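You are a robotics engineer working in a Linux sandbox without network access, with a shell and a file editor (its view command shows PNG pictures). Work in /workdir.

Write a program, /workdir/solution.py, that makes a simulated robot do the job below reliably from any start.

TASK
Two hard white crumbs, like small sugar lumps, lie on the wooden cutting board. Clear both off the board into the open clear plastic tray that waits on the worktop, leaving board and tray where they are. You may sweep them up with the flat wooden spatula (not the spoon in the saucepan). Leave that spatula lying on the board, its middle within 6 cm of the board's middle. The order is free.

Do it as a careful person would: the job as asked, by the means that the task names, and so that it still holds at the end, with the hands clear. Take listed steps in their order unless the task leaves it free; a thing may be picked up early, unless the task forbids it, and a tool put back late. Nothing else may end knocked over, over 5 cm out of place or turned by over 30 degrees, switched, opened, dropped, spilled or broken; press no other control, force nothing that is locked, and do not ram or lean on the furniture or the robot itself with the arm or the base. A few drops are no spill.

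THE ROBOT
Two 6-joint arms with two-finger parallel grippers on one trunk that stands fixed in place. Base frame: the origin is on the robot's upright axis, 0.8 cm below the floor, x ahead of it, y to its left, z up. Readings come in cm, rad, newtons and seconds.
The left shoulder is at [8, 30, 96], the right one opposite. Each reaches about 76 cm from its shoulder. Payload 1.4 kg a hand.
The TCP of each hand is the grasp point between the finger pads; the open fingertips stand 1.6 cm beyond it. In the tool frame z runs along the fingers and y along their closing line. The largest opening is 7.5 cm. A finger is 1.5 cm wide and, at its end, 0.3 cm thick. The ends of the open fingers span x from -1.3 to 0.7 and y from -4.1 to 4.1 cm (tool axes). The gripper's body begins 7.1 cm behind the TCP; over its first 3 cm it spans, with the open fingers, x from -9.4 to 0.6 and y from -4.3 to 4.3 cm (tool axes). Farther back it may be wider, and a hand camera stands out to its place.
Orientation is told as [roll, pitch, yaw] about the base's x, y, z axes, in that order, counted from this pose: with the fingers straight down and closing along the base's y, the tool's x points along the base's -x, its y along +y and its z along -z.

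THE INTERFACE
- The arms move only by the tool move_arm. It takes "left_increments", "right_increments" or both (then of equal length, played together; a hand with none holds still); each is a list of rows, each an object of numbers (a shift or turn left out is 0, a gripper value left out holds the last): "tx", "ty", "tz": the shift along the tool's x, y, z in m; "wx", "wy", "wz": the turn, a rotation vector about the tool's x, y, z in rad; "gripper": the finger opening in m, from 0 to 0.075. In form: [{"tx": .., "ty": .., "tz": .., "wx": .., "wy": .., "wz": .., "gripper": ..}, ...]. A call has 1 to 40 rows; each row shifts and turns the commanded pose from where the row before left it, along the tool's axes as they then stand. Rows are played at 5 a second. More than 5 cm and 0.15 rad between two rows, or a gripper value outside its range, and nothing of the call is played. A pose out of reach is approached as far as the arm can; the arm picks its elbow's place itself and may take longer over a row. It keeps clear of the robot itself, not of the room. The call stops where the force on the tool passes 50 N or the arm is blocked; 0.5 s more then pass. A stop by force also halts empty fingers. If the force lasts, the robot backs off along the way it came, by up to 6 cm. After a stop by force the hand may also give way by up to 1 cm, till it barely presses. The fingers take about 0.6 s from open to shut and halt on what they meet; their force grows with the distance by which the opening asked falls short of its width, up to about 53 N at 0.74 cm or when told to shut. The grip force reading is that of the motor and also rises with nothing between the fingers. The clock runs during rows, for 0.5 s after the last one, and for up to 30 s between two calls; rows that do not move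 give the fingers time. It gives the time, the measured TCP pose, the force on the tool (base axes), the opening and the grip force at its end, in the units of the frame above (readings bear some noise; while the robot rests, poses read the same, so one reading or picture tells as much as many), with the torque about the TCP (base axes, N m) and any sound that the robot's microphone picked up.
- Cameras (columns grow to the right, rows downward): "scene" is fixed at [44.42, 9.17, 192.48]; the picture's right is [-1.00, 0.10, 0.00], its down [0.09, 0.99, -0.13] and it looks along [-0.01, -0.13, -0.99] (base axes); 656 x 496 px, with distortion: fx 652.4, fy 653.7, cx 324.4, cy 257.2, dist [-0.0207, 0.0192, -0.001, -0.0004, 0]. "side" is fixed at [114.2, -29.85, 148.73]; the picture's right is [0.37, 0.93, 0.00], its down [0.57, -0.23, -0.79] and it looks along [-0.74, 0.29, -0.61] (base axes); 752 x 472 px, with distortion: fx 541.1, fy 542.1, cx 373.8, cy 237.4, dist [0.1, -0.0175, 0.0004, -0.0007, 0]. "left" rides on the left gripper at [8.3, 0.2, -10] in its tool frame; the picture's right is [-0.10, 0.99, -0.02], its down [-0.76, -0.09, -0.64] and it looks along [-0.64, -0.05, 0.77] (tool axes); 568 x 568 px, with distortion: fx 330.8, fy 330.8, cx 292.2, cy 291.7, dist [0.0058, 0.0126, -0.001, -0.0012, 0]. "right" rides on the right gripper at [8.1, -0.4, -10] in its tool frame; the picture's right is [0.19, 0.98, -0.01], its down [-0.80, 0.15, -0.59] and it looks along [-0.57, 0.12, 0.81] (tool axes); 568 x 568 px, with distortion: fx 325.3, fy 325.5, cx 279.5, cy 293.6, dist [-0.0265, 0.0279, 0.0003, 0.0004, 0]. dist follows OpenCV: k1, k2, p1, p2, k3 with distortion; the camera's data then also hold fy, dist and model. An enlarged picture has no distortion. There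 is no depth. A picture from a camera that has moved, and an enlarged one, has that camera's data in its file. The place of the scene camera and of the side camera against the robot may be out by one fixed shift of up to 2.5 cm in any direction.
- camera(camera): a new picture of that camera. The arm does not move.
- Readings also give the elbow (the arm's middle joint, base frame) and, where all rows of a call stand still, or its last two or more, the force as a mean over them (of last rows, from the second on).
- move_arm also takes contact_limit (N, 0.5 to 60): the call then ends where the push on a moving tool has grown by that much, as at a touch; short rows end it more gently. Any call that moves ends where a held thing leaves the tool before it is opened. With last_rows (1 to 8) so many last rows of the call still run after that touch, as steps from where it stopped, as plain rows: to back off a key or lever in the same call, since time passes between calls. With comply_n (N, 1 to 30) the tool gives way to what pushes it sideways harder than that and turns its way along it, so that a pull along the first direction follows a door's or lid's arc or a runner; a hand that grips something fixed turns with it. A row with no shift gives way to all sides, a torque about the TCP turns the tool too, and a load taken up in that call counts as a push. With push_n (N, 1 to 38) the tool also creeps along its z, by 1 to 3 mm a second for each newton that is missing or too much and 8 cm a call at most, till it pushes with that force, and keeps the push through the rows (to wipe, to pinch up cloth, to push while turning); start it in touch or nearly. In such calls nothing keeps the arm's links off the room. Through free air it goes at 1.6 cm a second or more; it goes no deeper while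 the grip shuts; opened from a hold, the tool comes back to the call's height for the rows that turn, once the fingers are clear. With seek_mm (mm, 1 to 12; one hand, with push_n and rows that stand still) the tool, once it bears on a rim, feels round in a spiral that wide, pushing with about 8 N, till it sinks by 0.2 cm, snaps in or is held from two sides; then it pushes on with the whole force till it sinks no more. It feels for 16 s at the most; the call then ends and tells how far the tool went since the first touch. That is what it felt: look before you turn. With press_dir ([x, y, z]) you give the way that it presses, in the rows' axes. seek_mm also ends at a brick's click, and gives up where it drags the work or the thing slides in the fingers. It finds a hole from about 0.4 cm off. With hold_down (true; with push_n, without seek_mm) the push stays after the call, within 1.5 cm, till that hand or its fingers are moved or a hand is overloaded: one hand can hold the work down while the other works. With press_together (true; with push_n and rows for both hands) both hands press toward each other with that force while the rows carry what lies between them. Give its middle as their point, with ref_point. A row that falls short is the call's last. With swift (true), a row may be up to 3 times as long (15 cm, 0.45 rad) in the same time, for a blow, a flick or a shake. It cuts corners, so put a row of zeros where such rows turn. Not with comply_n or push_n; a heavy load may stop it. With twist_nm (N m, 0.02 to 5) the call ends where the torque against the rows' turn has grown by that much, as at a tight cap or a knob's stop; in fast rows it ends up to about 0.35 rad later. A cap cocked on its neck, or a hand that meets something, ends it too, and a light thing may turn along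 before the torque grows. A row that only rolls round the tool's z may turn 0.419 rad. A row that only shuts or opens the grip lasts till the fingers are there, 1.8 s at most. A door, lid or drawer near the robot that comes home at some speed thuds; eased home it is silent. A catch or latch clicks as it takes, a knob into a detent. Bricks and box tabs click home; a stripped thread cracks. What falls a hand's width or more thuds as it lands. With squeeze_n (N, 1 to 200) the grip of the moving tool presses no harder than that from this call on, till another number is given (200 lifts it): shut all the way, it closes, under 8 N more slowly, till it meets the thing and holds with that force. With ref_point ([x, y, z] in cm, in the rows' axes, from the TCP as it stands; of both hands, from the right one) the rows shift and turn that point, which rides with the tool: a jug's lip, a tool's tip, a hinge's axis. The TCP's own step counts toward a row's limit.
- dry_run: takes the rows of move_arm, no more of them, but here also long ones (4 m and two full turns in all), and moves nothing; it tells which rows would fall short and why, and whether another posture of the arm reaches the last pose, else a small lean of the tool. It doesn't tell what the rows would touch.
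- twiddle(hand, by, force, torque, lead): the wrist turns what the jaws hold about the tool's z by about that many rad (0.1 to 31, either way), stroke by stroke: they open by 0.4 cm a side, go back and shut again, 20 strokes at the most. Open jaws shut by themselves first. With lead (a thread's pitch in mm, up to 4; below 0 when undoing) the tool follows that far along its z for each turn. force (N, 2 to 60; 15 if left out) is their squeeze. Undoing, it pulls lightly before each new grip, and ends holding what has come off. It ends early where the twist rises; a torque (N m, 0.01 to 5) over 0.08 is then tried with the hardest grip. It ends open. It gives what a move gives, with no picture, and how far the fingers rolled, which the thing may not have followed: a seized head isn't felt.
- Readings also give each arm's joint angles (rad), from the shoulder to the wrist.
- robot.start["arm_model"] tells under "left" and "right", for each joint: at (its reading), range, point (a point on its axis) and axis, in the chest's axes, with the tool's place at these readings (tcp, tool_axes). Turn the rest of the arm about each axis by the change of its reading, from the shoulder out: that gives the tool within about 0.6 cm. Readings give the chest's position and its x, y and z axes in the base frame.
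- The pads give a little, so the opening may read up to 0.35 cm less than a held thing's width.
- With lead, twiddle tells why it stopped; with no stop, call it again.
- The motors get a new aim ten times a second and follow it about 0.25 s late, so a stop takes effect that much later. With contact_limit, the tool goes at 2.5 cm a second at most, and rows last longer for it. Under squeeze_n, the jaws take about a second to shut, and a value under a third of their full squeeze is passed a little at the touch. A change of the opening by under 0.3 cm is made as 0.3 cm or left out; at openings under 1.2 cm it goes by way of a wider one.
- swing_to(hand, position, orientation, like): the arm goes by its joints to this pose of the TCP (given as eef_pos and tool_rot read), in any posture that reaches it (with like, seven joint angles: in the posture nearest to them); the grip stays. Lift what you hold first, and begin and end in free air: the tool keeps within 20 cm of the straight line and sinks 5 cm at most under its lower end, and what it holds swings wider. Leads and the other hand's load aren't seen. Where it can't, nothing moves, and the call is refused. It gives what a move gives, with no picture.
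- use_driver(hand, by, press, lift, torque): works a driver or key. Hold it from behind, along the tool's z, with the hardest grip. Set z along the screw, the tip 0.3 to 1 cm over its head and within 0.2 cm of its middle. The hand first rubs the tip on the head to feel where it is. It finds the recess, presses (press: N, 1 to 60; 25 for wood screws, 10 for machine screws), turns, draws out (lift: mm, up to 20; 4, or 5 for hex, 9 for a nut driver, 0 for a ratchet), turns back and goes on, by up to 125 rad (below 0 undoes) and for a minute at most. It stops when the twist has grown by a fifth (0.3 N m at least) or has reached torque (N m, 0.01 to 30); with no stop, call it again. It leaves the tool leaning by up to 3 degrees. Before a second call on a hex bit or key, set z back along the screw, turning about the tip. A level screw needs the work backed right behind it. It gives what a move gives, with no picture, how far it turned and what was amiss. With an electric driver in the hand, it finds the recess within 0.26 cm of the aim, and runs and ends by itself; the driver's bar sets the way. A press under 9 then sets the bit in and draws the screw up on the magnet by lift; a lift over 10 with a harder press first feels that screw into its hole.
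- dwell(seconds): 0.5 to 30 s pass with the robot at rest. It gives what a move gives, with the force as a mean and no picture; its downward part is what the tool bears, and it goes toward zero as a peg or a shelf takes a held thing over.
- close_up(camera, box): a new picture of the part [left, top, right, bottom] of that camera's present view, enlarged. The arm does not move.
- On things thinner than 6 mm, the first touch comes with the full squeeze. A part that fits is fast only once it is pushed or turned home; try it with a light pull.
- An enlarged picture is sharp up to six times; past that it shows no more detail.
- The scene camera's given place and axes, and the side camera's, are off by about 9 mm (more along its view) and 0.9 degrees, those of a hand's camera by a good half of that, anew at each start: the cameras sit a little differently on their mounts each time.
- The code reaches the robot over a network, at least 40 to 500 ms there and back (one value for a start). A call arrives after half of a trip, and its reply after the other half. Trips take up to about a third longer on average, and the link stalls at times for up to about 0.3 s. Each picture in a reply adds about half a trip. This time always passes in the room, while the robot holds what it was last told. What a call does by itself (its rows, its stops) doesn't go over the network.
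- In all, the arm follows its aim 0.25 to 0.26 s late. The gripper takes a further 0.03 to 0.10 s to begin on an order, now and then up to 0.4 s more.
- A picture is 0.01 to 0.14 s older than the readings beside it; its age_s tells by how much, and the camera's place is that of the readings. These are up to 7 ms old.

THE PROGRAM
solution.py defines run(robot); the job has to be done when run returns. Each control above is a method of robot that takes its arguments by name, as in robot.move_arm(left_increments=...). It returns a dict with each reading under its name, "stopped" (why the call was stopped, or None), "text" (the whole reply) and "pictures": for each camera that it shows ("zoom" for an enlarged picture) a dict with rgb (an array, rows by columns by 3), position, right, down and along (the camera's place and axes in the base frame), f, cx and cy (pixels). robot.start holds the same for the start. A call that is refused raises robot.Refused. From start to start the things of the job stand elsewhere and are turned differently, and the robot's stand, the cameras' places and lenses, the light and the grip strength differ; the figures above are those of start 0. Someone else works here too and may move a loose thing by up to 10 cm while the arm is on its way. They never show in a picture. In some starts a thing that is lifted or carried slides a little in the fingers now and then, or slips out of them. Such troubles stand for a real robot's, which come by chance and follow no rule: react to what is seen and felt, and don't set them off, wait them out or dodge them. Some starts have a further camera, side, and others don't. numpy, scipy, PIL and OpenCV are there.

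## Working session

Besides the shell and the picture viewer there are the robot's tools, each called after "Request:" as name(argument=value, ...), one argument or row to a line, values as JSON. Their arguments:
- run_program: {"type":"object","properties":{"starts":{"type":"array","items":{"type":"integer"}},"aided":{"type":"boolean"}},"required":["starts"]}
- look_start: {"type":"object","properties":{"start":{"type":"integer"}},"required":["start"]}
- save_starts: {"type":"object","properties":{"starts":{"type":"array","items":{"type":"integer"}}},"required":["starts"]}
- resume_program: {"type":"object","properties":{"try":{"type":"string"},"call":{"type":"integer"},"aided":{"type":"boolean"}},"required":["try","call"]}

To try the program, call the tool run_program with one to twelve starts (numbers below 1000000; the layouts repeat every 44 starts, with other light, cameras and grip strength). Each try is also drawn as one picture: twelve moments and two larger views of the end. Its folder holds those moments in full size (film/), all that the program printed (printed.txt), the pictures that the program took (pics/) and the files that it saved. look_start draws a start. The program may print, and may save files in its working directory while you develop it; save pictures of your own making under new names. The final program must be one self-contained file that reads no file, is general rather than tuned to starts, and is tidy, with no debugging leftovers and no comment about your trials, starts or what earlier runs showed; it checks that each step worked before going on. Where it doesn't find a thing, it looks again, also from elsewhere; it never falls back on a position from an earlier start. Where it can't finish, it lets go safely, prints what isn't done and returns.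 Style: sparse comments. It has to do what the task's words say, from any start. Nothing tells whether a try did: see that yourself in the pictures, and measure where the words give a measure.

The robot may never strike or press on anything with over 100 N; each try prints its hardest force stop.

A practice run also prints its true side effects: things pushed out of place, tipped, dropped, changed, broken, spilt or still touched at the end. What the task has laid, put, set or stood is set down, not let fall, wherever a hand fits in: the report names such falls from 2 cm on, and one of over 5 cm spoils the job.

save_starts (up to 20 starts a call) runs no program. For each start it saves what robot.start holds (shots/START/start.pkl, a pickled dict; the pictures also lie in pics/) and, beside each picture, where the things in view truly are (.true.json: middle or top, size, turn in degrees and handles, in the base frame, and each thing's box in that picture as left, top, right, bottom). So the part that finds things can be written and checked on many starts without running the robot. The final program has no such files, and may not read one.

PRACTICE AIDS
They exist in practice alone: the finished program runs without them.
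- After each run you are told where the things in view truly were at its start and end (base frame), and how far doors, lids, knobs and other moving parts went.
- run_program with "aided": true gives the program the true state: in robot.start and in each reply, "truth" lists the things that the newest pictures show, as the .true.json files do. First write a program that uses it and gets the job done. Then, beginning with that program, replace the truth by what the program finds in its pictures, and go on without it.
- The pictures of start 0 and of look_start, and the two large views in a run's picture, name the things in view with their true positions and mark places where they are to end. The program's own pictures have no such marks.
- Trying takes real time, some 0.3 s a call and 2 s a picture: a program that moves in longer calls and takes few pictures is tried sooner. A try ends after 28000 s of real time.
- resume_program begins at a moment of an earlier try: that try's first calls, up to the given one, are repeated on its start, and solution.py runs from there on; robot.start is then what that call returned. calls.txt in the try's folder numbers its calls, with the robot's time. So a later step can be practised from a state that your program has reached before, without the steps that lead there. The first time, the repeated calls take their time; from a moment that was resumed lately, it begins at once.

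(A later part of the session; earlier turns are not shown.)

```bash
cd /workdir && cat src/e_plan.py src/f_job.py
```

```text
# ---------------------------------------------------------------- planning

PAD = np.array([-0.05, 0.0, 1.1])
HOVER, RUN_UP, CRUMB_OPENING, HANDLE_OPENING = 3.5, 1.8, 4.2, 3.2


@dataclass
class Plan:
    arm: Arm
    cost: float
    poses: np.ndarray

    def __bool__(self):
        return bool(self.cost < np.inf)


def cheapest(arm, costs, poses):
    return Plan(arm, costs.min(), poses[costs.argmin()])


def around(point, surface, rot, gap):
    """The TCP with the pads around a point and the lowest fingertip on a surface."""
    z, back, front, thick = FINGER[0]
    tips = xyz([back, front], [[-gap / 2 - thick], [gap / 2 + thick]], z).reshape(-1, 3)
    pos = point - rot @ PAD
    upward = UP - rot[..., 1] * rot[..., 2:, 1]
    rise = surface - (rot[..., 2, :] @ tips.T).min(-1) - pos[..., 2]
    return pos + upward * (rise / upward[..., 2])[..., None]


def from_above(pos, height=1.5, count=2):
    return np.linspace(pos + xyz(0, 0, height), pos, count, axis=-2)


class Scene:
    """What is known of the things, and the moves that follow from it."""

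    def __init__(self, arms):
        self.arms = arms
        self.middle = self.board = self.tray = self.spatula = None
        self.ground = NO_LOAD
        self.crumbs, self.cleared = [], []

    def space(self, arm, *handled):
        """The space of an arm, in which the things that it handles are no obstacles."""
        other = self.arms[arm is self.arms[0]]
        if not self.board:
            ground = Box(self.middle, 0, np.full(2, 8), 0).corners()
            return Space(arm, other, self.middle[2] + 1, ground)
        if not (self.tray and self.spatula):
            return Space(arm, other, self.board.top[2], self.board.corners(1))
        ground = np.vstack([self.board.corners(), self.tray.corners(), self.ground])
        lying = [thing.points() for thing in (self.spatula, *self.crumbs, *self.cleared)
                 if thing not in (arm.held, *handled)]
        return Space(arm, other, self.board.foot[2], ground, [self.board], self.tray,
                     np.vstack([NO_LOAD, *lying]))

    def pinches(self, space, feet, count, yaw=None):
        shape = len(feet), count
        heading = bearing(feet - space.arm.shoulder)[:, None] + RANDOM.normal(0, 0.5, shape)
        heading += (uniform(size=shape) < 0.3) * uniform(-2, 2, shape)
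        tilt = RANDOM.triangular(-0.4, 0.8, 0.9, shape)
        rot = pointing(heading, tilt)
        pos = around(feet[:, None], feet[:, 2:], rot, CRUMB_OPENING)
        cost = 2 * (tilt - 0.1) ** 2
        if yaw is not None:
            cost += 3 * np.sin(2 * (heading - yaw)) ** 2
        return space.best(from_above(pos), rot, cost, CRUMB_OPENING)

    def plan_pinch(self, arm, crumb):
        space = self.space(arm, crumb)
        return cheapest(arm, *self.pinches(space, crumb.foot[None], 6000, crumb.yaw))

    def plan_drop(self, arm):
        """A way down into the tray that ends as near to its floor as the hand can go."""
        shape, tray = (1, 40000), self.tray
        fall = (tray.height + 2.5) * uniform(size=shape) ** 1.5
        spot = xyz(*uniform(-1, 1, (2, *shape))) * [*(tray.half - 2.4), 0] @ rz(tray.yaw).T
        spot = tray.foot + spot + xyz(0, 0, 1.4 + fall)
        heading = bearing(spot - arm.shoulder) + RANDOM.normal(0, 0.4, shape)
        rot = pointing(heading, uniform(0, 1.5, shape), RANDOM.normal(0, 0.6, shape))
        pos = spot - rot @ PAD
        cost = fall + tightness(tray.inset(spot, 2), 2.3, 4.3)
        cost += tightness(-abs(rot[..., 2, 1]), -0.55, 0)
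        for crumb in self.cleared:
            cost += tightness(norm((spot - crumb.top)[..., :2]), -1, 5)
        height = np.maximum(tray.top[2] + 2.5 - spot[..., 2], 0.5)
        return cheapest(arm, *self.space(arm).best(from_above(pos, height, 3), rot, cost, 2.7))

    def landings(self, crumb, takers):
        """Spots on the board, and what it would cost to get a crumb from there to the tray."""
        board = self.board
        x, y = np.meshgrid(*[np.linspace(2.2 - half, half - 2.2, 15) for half in board.half])
        spots = board.top + xyz(x.ravel(), y.ravel()) @ rz(board.yaw).T
        costs = [self.pinches(self.space(arm, crumb, self.spatula), spots, 150)[0]
                 + (0 if arm in takers else 8) for arm in self.arms]
        costs += [norm(spots - arm.shoulder) - 30 for arm in takers]
        cost = np.min(costs, 0) + tightness(board.inset(spots), 1.5, 4.5)
        cost += tightness(norm(spots - board.top), -1, 8)
        for other in self.crumbs:
            if other is not crumb:
                cost += tightness(norm(spots - other.foot), 3.5, 7)
        return spots[cost < np.inf], cost[cost < np.inf]

    def plan_set_down(self, arm, spots, costs):
        """A place on the board for the crumb that an arm holds."""
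        rot = rz(RANDOM.normal(0, 0.7, (len(spots), 100))) @ arm.grip[2]
        pos = around(spots[:, None], spots[:, 2:], rot, CRUMB_OPENING)
        return cheapest(arm, *self.space(arm).best(from_above(pos), rot, costs[:, None], 3))

    def grips(self, arm):
        """Ways to take the handle: their costs, and the tool's poses in the spatula's frame."""
        spatula = self.spatula
        along, heading, tilt = (v.reshape(-1, 1) for v in np.meshgrid(
            np.arange(-0.37, 0.2, 0.06), [0, np.pi], np.arange(-0.3, 0.8, 0.15)))
        roll = np.linspace(-0.45, 0.45, 13)
        rot = spatula.rot @ rx(roll) @ pointing(heading, tilt)
        point = spatula.middle + spatula.length * along[..., None] * spatula.rot[:, 0]
        pos = around(point, point[..., 2] - HANDLE_RADIUS, rot, 2 * HANDLE_RADIUS)
        cost = 8 * (along - 0.05) ** 2 + 3 * tilt ** 2 + 60 * roll ** 2
        cost, q = self.space(arm, spatula).best(from_above(pos), rot, cost, HANDLE_OPENING)
        return cost[cost < np.inf], *spatula.local(*arm.pose(q[cost < np.inf, -1]))

    def tool_moves(self, space, grips, middles, turns, cost):
        """For each grip, the best of some moves of the spatula."""
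        points = middles[:, :, None] + (self.spatula.shape() @ turns.swapaxes(1, 2))[:, None]
        cost = cost + tightness(space.room(points, 3).min((1, 2)), 0.5, 3)
        keep = np.argsort(cost)[None, :2500]
        found = [space.best(middles[keep] + (turns[keep] @ pos)[:, :, None], turns[keep] @ rot,
                            cost[keep] + own, 2) for own, pos, rot in zip(*grips)]
        return [np.concatenate(column) for column in zip(*found)]

    def layings(self, arm, grips, crumbs):
        count, board = 3000, self.board
        offset = RANDOM.exponential(2.5, count)
        toward = rz(RANDOM.normal(bearing(arm.shoulder - board.top), 1.1, count))
        middles = board.top + apply(toward, xyz(offset, 0, HANDLE_RADIUS))
        turns = rz(uniform(0, 2 * np.pi, count))
        points = middles[:, None] + self.spatula.shape() @ turns.swapaxes(1, 2)
        cost = (offset / 2.2) ** 2 + 15 * (offset > 4.4) + tightness(board.inset(middles), 4, 6)
        cost += 0.5 * (1 - board.inset(points).min(1)).clip(0)
        for crumb in crumbs:
            approach = np.linspace(crumb.foot, 0.75 * crumb.foot + 0.25 * arm.shoulder, 5)
            apart = norm((points[:, :, None] - approach)[..., :2]).min(1)
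            cost += 3 * tightness(apart[:, 0], 2, 6) + tightness(apart.min(1), -1, 5)
        return self.tool_moves(self.space(arm, self.spatula), grips, from_above(middles), turns, cost)

    def strokes(self, arm, grips, crumb, spots, costs):
        """Strokes that push a crumb to one of some spots, with the side of blade or handle."""
        count, length = 6000, self.spatula.length
        chance = np.exp((costs.min() - costs) / 6)
        pick = RANDOM.choice(len(spots), count, p=chance / chance.sum())
        push = (spots[pick] - crumb.foot) * [1, 1, 0]
        way = push / norm(push)[:, None]
        side, end = RANDOM.choice([-1, 1], (2, count))
        hook, roll = uniform(0, 0.35, count), uniform(0, 1, count) ** 2
        turns = rz(bearing(push) - side * (np.pi / 2 + end * hook)) @ ry(0.07 * end)
        turns = turns @ rx(-side * roll)
        edge = np.where(end[:, None] > 0, length * xyz(0.41, side * BLADE_HALF_WIDTH),
                        xyz(3.2 - length / 2, side * HANDLE_RADIUS))
        middle = crumb.foot - apply(turns, edge) - crumb.half[0] * way
        lowest = (self.spatula.shape() @ turns[:, 2].T - self.spatula.thickness()[:, None]).min(0)
        middle[:, 2] = self.board.top[2] - lowest
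        middles = np.linspace(middle - RUN_UP * way, middle + push, 3, axis=1)
        cost = costs[pick] + 0.1 * norm(push) + 20 * hook ** 2 + roll + 1.5 * (end < 0)
        return self.tool_moves(self.space(arm, self.spatula, crumb), grips, middles, turns, cost)

    def plan_grip(self, arm, crumb=None, landings=None):
        """A grip that serves to lay the spatula on the board, and first to sweep a crumb."""
        costs, *grips = self.grips(arm)
        if not len(costs):
            return Plan(arm, np.inf, NO_LOAD)
        laid = self.layings(arm, (costs, *grips), [])[0]
        if crumb:
            costs = np.minimum(laid, costs + 10 + 0.1 * laid)
            costs = self.strokes(arm, (costs, *grips), crumb, *landings)[0]
        else:
            costs = laid
        pos, rot = self.spatula.middle + grips[0] @ self.spatula.rot.T, self.spatula.rot @ grips[1]
        return cheapest(arm, costs, inverse(arm.side, pos, rot)[:, None])


# ---------------------------------------------------------------- looking

class Watch(Scene):
    """Keeps the scene up to date from pictures."""

    def __init__(self, robot):
        self.link = Link(robot)
        super().__init__([Arm(self.link, side) for side in SIDES])
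        self.cameras = {camera: View(camera, picture, robot.start)
                        for camera, picture in robot.start["pictures"].items()}
        self.fixed = [camera for camera in ("scene", "side") if camera in self.cameras]
        self.active = self.chart = None
        self.views = []

    def take_turn(self, arm):
        """Fold the arm that is out, unless it is this one, and face this one to the work."""
        out = self.active
        if out is arm:
            return
        if out:
            heading = bearing(self.middle - out.shoulder)
            out.go(*self.space(out).route(out.fold_at(heading)), out.fold_at(out.home))
            out.anchor()
        self.active = arm
        if arm:
            arm.go(arm.fold_at(bearing(self.middle - arm.shoulder)))

    def picture(self, camera, box=None):
        view = self.link.picture(camera, box)
        if self.chart:
            self.chart.add(view)
            if camera in SIDES:
                self.arms[SIDES.index(camera)].offset = view.offset
            view.mask_arms({arm.side: arm.offset for arm in self.arms}, 8)
        self.views.append(view)
        return view

    def look(self, target, roll, distance=38, arm=None):
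        arm = arm or min(self.arms, key=lambda arm: (
            not arm.held, norm(arm.shoulder - target) - 12 * (arm is self.active)))
        self.take_turn(arm)
        space = self.space(arm)
        goal = space.viewpoint(self.cameras[arm.side].mount, target, distance, roll)
        arm.go(*space.route(goal), wait=2, grip=0)
        return self.picture(arm.side)

    def zoom(self, points):
        """Close-ups of some points from the fixed cameras."""
        views = []
        for camera in self.fixed:
            whole = self.cameras[camera]
            pixels, size = whole.project(points), np.array(whole.rgb.shape[1::-1])
            low, high = (pixels.min(0) - 25).clip(0, size), (pixels.max(0) + 25).clip(0, size)
            if (high - low).min() > 40:
                views.append(self.picture(camera, [int(v) for v in (*low, *high)]))
        return views

    def scan(self):
        """Find the crumbs roughly, from the fixed cameras and the folded hands."""
        self.chart = self.board = None
        self.views = []
        scene = [self.picture(camera) for camera in self.fixed][0]
        watched = scene.hit(scene.centre + scene.focal * [0, 0.15], WORK_HEIGHT)[0]
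        for pan in (0, 0.6, -0.6):
            for arm in self.arms:
                arm.go(arm.fold_at(bearing(watched - arm.shoulder) + pan), wait=2)
                self.picture(arm.side)
                arm.go(arm.fold_at(arm.home))
            support, middle = guess_crumbs(self.views)
            if support > 0.7:
                return middle
        raise Setback("the crumbs were not found")

    def survey(self):
        """Find the board, and calibrate arms and cameras on views of it from many sides."""
        self.take_turn(None)
        self.middle = self.scan()
        early = list(self.views)
        near, far = sorted(self.arms, key=lambda arm: norm(arm.shoulder - self.middle))
        view = self.look(self.middle, 1.9, arm=near)
        self.middle = guess_crumbs(self.views)[1]
        self.chart = chart = Chart(self.middle, view)
        for roll in (0, -1.9):
            self.look(chart.middle, roll, arm=near)
        self.board = board = find_board(chart)
        grid = plane_grid(board.top, 20, 2.2)
        chart.marks = grid[board.inset(grid) > 2.5]
        for roll, distance in ((-1.9, 48), (0.8, 24), (1.9, 48)):
            self.look(board.top, roll, distance, near)
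        self.look(board.top * [0.8, 0.8, 1], 1.9, 44, near)
        self.take_turn(None)
        self.zoom(board.corners())
        if norm(far.shoulder - self.middle) < 90:
            for roll, distance in ((1.9, 44), (0.3, 44), (-0.5, 24), (-1.9, 44)):
                self.look(chart.middle, roll, distance, far)
        for view in chart.views:
            chart.match(view, 0.6, 0.08)
        chart.solve(chart.views)
        self.board = find_board(chart)
        for view in early:
            view.place(chart.errors[view.camera])
        chart.settled = True

    def locate(self, name, find, known, least):
        """Find a thing. At a new place it counts only after a closer look."""
        for attempt in range(5):
            score, thing = max(find(self.views, self.board, [known] if known else []), key=first)
            if known and score > least and norm(thing.middle - known.middle) < 3:
                return thing
            known = thing
            for roll in (1.9, -1.9):
                self.look(thing.middle, roll, 36 + 4 * attempt)
            if attempt:
                self.look(self.board.top + rz(attempt * np.pi / 2) @ [-20, 0, 0], -1.9, 45)
        raise Setback(f"the {name} was not found")

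    def sort_crumbs(self):
        crumbs = find_crumbs(self.views, self.board, self.tray)
        self.cleared = [crumb for crumb in crumbs if self.tray.inset(crumb.top) > 1]
        self.crumbs = [crumb for crumb in crumbs if crumb not in self.cleared]
        return len(crumbs)

    def observe(self):
        if self.chart and self.chart.settled:
            self.views = []
            things = [thing for thing in (self.tray, self.spatula) if thing] or [self.board]
            for thing, roll in zip(things + things[::-1], (1.9, 1.9, -1.9, -1.9)):
                self.look(0.7 * thing.middle + 0.3 * self.board.top, roll)
            self.take_turn(None)
            self.zoom(np.vstack([self.board.corners(), *(thing.corners() for thing in things)]))
            if not any(view in self.chart.views for view in self.views):
                self.survey()
        else:
            self.survey()
        self.tray = self.locate("tray", find_tray, self.tray, 0.3)
        self.spatula = self.locate("spatula", find_spatula, self.spatula, 0.42)
        if not self.ground.size:
            self.ground = self.spatula.points()
        for thing, roll in itertools.product((self.tray, self.board), (0, 1.2)):
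            if self.sort_crumbs() == 2:
                break
            self.look(thing.middle, roll, 30)
```

```bash
cd /workdir && cat src/g_run.py dev/tail.py dev/rec.py dev/t20.py
```

```text
# ---------------------------------------------------------------- the job

class Job(Watch):
    def hover(self, arm, q, height=HOVER, opening=None):
        self.take_turn(arm)
        if opening:
            arm.set_grip(opening)
        above = arm.raised(*arm.pose(q), height)
        arm.go(*self.space(arm).route(above), pace=0.6 if arm.held else 1)
        arm.settle(above, 1)

    def take(self, arm, thing, squeeze, widths):
        arm.set_grip(0, wait=6, squeeze_n=squeeze)
        if not widths[0] < arm.gap < widths[1]:
            arm.set_grip(CRUMB_OPENING)
            raise Setback("the fingers missed")
        arm.held = thing
        arm.grip = np.zeros(1), *(part[None] for part in arm.pose())

    def release(self, arm, opening):
        arm.check_hold()
        arm.set_grip(opening)
        arm.held, arm.load = None, NO_LOAD

    def pick_crumb(self, plan, crumb):
        arm = plan.arm
        self.hover(arm, plan.poses[-1], opening=CRUMB_OPENING)
        score, seen = fit_crumb([self.picture(arm.side)], crumb, [0.25, 0.25, 0, 0.05, 0])
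        if score < 0.25:
            raise Setback("the crumb is no longer there")
        pos, rot = arm.pose(plan.poses[-1])
        arm.lower(pos + seen.top - crumb.top, rot, 0.3)
        self.take(arm, crumb, 20, (0.7, 2.8))
        self.crumbs.remove(crumb)
        arm.lift(HOVER)

    def drop_crumb(self, plan):
        arm = plan.arm
        self.hover(arm, plan.poses[0], 0.5)
        views = [self.picture(arm.side), *self.zoom(self.tray.corners(3))]
        if fit_tray(views, self.tray, 0.3)[0] < 0.19:
            raise Setback("the tray is no longer there")
        for q in plan.poses:
            arm.settle(q, 2)
        self.release(arm, arm.gap + 1)
        for q in plan.poses[1::-1]:
            arm.settle(q, 1)

    def set_crumb_down(self, plan):
        arm = plan.arm
        self.hover(arm, plan.poses[-1])
        self.picture(arm.side)
        arm.lower(*arm.pose(plan.poses[-1]), 0.3)
        self.release(arm, 3)

    def pick_spatula(self, plan):
        arm, spatula = plan.arm, self.spatula
        pos, rot = spatula.local(*arm.pose(plan.poses[-1]))
        self.hover(arm, plan.poses[-1], opening=HANDLE_OPENING)
        score, seen = fit_spatula([self.picture(arm.side)], spatula, [0.35, 0.35, 0, 0.015, 0, 0])
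        if score < 0.22:
            raise Setback("the spatula is no longer there")
        on_worktop = self.board.inset(spatula.points()).max() < 1
        arm.lower(seen.middle + seen.rot @ pos, seen.rot @ rot, 1.3 if on_worktop else 0.3)
        self.take(arm, spatula, 45, (0.5, 1.8))
        arm.grip = np.zeros(1), pos[None], rot[None]
        arm.load = (spatula.shape() - HANDLE_RADIUS * UP - pos) @ rot
        arm.lift(HOVER + 1)

    def plan_laying(self, arm):
        plan = cheapest(arm, *self.layings(arm, arm.grip, self.crumbs))
        if not plan:
            raise Setback("there is no place for the spatula")
        return plan

    def sweep(self, plan, crumb):
        arm = plan.arm
        (start, _, end), (rot, _, _) = arm.pose(plan.poses)
        way = (end - start) / norm(end - start)
        self.hover(arm, plan.poses[0])
        self.picture(arm.side)
        arm.lower(start, rot, 0)
        for pos in np.linspace(start, end, 2 + int(norm(end - start) / 1.5)):
            arm.settle(inverse(arm.side, pos - 0.1 * UP, rot), 1)
        arm.settle(arm.raised(end - way, rot, 1.0), 1)
        arm.lift(HOVER)
        crumb.top = crumb.top + end - start - RUN_UP * way
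        self.hover(arm, self.plan_laying(arm).poses[-1])
        expected, self.views = self.crumbs, []
        self.picture(arm.side)
        self.zoom(self.board.corners())
        self.sort_crumbs()
        if len(self.crumbs) != len(expected):
            self.crumbs = expected

    def lay_spatula(self, plan):
        arm = plan.arm
        self.hover(arm, plan.poses[-1])
        self.picture(arm.side)
        pos, rot = arm.pose(plan.poses[-1])
        arm.lower(pos, rot, 0.3)
        self.release(arm, HANDLE_OPENING)
        rot = rot @ arm.grip[2][0].T
        self.spatula = Spatula(pos - rot @ arm.grip[1][0], rot, self.spatula.length)

    def spatula_is_placed(self):
        offset = self.spatula.middle - self.board.top
        return norm(offset[:2]) < 5.3 and offset[2] < 1.2

    def use_held(self, arm, takers):
        if arm.held is self.spatula:
            for crumb in self.crumbs:
                if self.board.inset(crumb.top) > 0 and not self.best_pinch(crumb, self.arms):
                    strokes = self.strokes(arm, arm.grip, crumb, *self.landings(crumb, takers))
                    if plan := cheapest(arm, *strokes):
                        return self.sweep(plan, crumb)
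            return self.lay_spatula(self.plan_laying(arm))
        if arm in takers:
            return self.drop_crumb(takers[arm])
        if plan := self.plan_set_down(arm, *self.landings(arm.held, takers)):
            return self.set_crumb_down(plan)
        raise Setback("there is no place for the crumb")

    def best_pinch(self, crumb, arms):
        return min((self.plan_pinch(arm, crumb) for arm in arms), key=by_cost, default=None)

    def pick_next(self, takers):
        """Pick up what is needed next; tells whether anything is left that can be done."""
        options = [(self.plan_pinch(arm, crumb), crumb) for crumb in self.crumbs for arm in takers]
        options = [(plan.cost + takers[plan.arm].cost, plan, crumb) for plan, crumb in options if plan]
        if options:
            self.pick_crumb(*min(options, key=first)[1:])
            return True
        for crumb in self.crumbs if takers else []:
            landings = self.landings(crumb, takers)
            if plan := self.best_pinch(crumb, self.arms):
                self.pick_crumb(plan, crumb)
                return True
            if plan := min((self.plan_grip(arm, crumb, landings) for arm in self.arms), key=by_cost):
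                self.pick_spatula(plan)
                return True
        if not self.spatula_is_placed():
            if plan := min(map(self.plan_grip, self.arms), key=by_cost):
                self.pick_spatula(plan)
                return True
        return False

    def takers(self):
        """The arms that reach the tray, each with its way into it."""
        return {plan.arm: plan for plan in map(self.plan_drop, self.arms) if plan}

    def cycle(self):
        arm = self.active
        if arm:
            arm.check_hold()
            if arm.pose()[0][2] < self.middle[2] + 8:
                arm.lift(HOVER)
        if not (arm and arm.held and arm.held is self.spatula):
            self.observe()
        if not any(arm.held for arm in self.arms) and not self.pick_next(self.takers()):
            return False
        for arm in self.arms:
            for _ in range(6):
                if arm.held:
                    arm.check_hold()
                    self.use_held(arm, self.takers())
        return True


def run(robot):
    job = Job(robot)
    for arm in job.arms:
        arm.rise()
    for _ in range(8):
        try:
            if not job.cycle():
                break
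        except Setback as setback:
            print(f"Looking again: {setback}.")
    job.take_turn(None)


# ---- development recorder
import pickle, time, traceback, builtins
np.set_printoptions(suppress=True, precision=2, linewidth=200)
def print(*a):
    with open('log.txt', 'a') as f: f.write(' '.join(map(str, a)) + '\n')
CALLS, VIEWS, EVENTS, JOB = [], [], [], []
def _call(self, name, _f=Link.call, **a):
    r = _f(self, name, **a); CALLS.append((name, a, {k: v for k, v in r.items() if k != 'pictures'}))
    for l in r['text'].split('\n'):
        if 'sound' in l.lower() or 'heard' in l.lower(): print('SOUND', l[:150])
    return r
Link.call = _call
def _play(self, commands, _f=Arm.play, **k):
    try: _f(self, commands, **k)
    finally:
        r = self.link.readings; q = self.q - self.offset
        print('    #%d %.0fs' % (len(CALLS), r['time_s']), self.side[0], self.pose()[0], 'dp', forward(self.side, q)[0] - forward(self.side, self.command)[0], 'dq', np.degrees(q - self.command).round(1), 'F', r[self.side + '_force'], 'gap', self.gap, r['stopped'] or '')
Arm.play = _play
def _add(self, v, _f=Chart.add):
    ok = _f(self, v); print('  #%d view%d' % (len(CALLS), len(VIEWS)), v.camera, ok, 0 if v.points is None else len(v.points), 'play %.1f' % norm(v.play), 'noise %.2f' % v.noise, 'z %.2f' % self.middle[2]); return ok
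Chart.add = _add
def _short(x):
    if isinstance(x, Box): return 'Box(%s %.0f %s h%.1f)' % (x.top, np.degrees(x.yaw), 2 * x.half, x.height)
    if isinstance(x, Spatula): return 'Spat(%s %.0f p%.2f L%.1f)' % (x.middle, np.degrees(bearing(x.rot[:, 0])), x.rot[2, 0], x.length)
    if isinstance(x, Plan): return 'Plan(%s %.1f %s tilt %.2f)' % (x.arm.side, x.cost, x.arm.pose(x.poses[-1])[0], np.arccos(-x.arm.pose(x.poses[-1])[1][2, 2])) if x else 'NoPlan'
    if isinstance(x, (list, tuple)): return '[' + ', '.join(map(_short, x)) + ']'
    if isinstance(x, (float, np.floating)): return '%.2f' % x
    if isinstance(x, np.ndarray) and x.size < 7: return str(x)
    return type(x).__name__
DEPTH = [0]
def _finder(name, brief=None):
    f = globals()[name]
    def g(views, *a):
        DEPTH[0] += 1
        try: r = f(views, *a)
        finally: DEPTH[0] -= 1
        if not DEPTH[0]:
            print(' ', name, brief(r) if brief else _short(r))
            if isinstance(views, list): EVENTS.append((name, [VIEWS.index(v) for v in views], _plain(a), _plain(r), len(CALLS)))
        return r
    globals()[name] = g
def _plain(x):
    if isinstance(x, (Box, Spatula)): return dict(x.__dict__)
    return [_plain(y) for y in x] if isinstance(x, (list, tuple)) else x
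for _n in ('guess_crumbs', 'find_board', 'find_crumbs', 'fit_crumb', 'fit_tray', 'fit_spatula'): _finder(_n)
for _n in ('find_tray', 'find_spatula'): _finder(_n, lambda r: _short([x[0] for x in r]) + _short(max(r, key=first)[1]))
def _step(cls, name):
    f = getattr(cls, name)
    def g(self, *a):
        print(name.upper() if cls is not Arm else '   ' + name, '#%d' % len(CALLS), _short(a), 't%.0f' % (time.time() - T0)); return f(self, *a)
    setattr(cls, name, g)
for _n in ('observe', 'pick_crumb', 'drop_crumb', 'set_crumb_down', 'pick_spatula', 'sweep', 'lay_spatula'): _step(Job, _n)
_step(Arm, 'lower')
def _picture(self, *a, _f=Watch.picture):
    v = _f(self, *a); v.call = len(CALLS); VIEWS.append(v); JOB[:] = [self]; return v
Watch.picture = _picture
T0 = time.time()
def run(robot, _f=run):
    try: _f(robot)
    except Exception: print(traceback.format_exc()); builtins.print('CRASH')
    print('END real time %.0f cpu %.0f' % (time.time() - T0, time.process_time()))
    strip = lambda v: {k: (x.astype(np.uint8) if k == 'free' else x) for k, x in v.__dict__.items() if k not in ('log', 'blurs')}
    pickle.dump(dict(views=[strip(v) for v in VIEWS], events=EVENTS), open('views.pkl', 'wb'))
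    pickle.dump(({k: v for k, v in robot.start.items() if k != 'pictures'}, CALLS), open('calls.pkl', 'wb'))
from data import *
def thing(x):
    if isinstance(x,dict): return Box(**x) if 'top' in x else Spatula(**x)
    return [thing(y) for y in x] if isinstance(x,list) else x
def rundir(n): return n if '/' in str(n) else sorted(glob.glob(f'/workdir/runs/*_start{n}'))[-1]
def record(n):
    k=pickle.load(open(rundir(n)+'/views.pkl','rb'))
    class Lazy(dict):
        def __missing__(s,i): return mkview(k['views'][i])
    return Lazy(),[(e[0],e[1],thing(e[2]),thing(e[3]),e[4]) for e in k['events']]
def vals(t):
    if isinstance(t,Spatula): return spatula_outline,[*t.middle,bearing(t.rot[:,0]),t.length,-np.arcsin(t.rot[2,0])]
    return (crumb_outline,[*t.top,t.yaw,t.half[0]]) if t.half[0]<2 else (tray_outline,[*t.top,t.yaw,*t.half])
if __name__=='__main__':
    ims=[]
    for n in sys.argv[1:]:
        V,E=record(n)
        for name,idx,a,r,c in E:
            if name.startswith('fit'):
                im=show(V[idx[0]],[vals(r[1])]); cv2.putText(im,'%s #%d %.2f'%(n[-6:],c,r[0]),(10,550),0,1,(255,255,255),2); ims.append(im)
    cv2.imwrite('v.png',tile(ims,6,320))
from data import *
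class L: pass
def scene(i):
    T=layout(i); l=L(); l.readings=pickle.load(open(f'../shots/{i}/start.pkl','rb')); S=Scene([Arm(l,s) for s in SIDES]); D=np.radians
    b=T('board')[0]; t=T('food box')[0]; z,rim=t['foot_top_z']; p=T('wooden spatula')[0]
    S.board=Box(np.array(b['top']),D(b['yaw']),np.array(b['size'])*[1.087,1.11]/2,b['top'][2]-z); S.middle=S.board.top
    S.tray=Box(np.r_[t['centre'][:2],rim],D(t['yaw']),np.array(t['size'][:2])/2,rim-z)
    S.spatula=Spatula(np.r_[p['centre'][:2],z+.55],rz(D(p['yaw'])),p['size'][0]); S.ground=S.spatula.points()
    S.crumbs=[Box(np.r_[c['centre'][:2],c['foot_top_z'][1]],D(c['yaw']),np.array(c['size'][:2])/2,c['foot_top_z'][1]-b['top'][2]) for c in T('sugar cube')]
    return S
if __name__=='__main__':
  for i in map(int,sys.argv[1:]):
    S=scene(i); t=time.time(); out=[i]
    dr=[S.plan_drop(a) for a in S.arms]; takers=[p.arm for p in dr if p]
    for p in dr:
        if p: pos,rot=p.arm.pose(p.poses[-1]); out.append('%s%.0f(f%.1f)'%(p.arm.side[0],p.cost,(pos+rot@PAD)[2]-S.tray.foot[2]-1.1))
    G={}
    out.append('lay')
    for a in S.arms:
        g=S.grips(a)
        if len(g[0]): c,_=S.layings(a,g,[]); G[a]=(c,*g[1:]); out.append('%s%.0f'%(a.side[0],c.min()))
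    for c in S.crumbs:
        P=[S.plan_pinch(a,c) for a in S.arms]; out.append('| '+' '.join('%s%.1f'%(p.arm.side[0],p.cost) for p in P if p))
        if not any(p and p.arm in takers for p in P):
            keep=S.crumbs; S.crumbs=[k for k in keep if k is c or not any(S.plan_pinch(a,k) for a in takers)]
            sp,co=S.landings(c,takers); out.append('land%.0f'%co.min())
            for a in G:
                k,q=S.strokes(a,G[a],c,sp,co); j=k.argmin(); pos,rot=a.pose(q[j]); R=rot[0]@G[a][2][j].T
                out.append('%s%.0f'%(a.side[0],k.min())+('' if k[j]==np.inf else '(s%.0f gr%.2f len%.0f %s r%.1f)'%(G[a][1][j][0],G[a][2][j][2,1],norm(pos[-1]-pos[0]),'B' if R[2,0]<0 else 'H',R[2,1])))
            S.crumbs=keep
    print(*out,'%.0fs'%(time.time()-t),flush=True)
```

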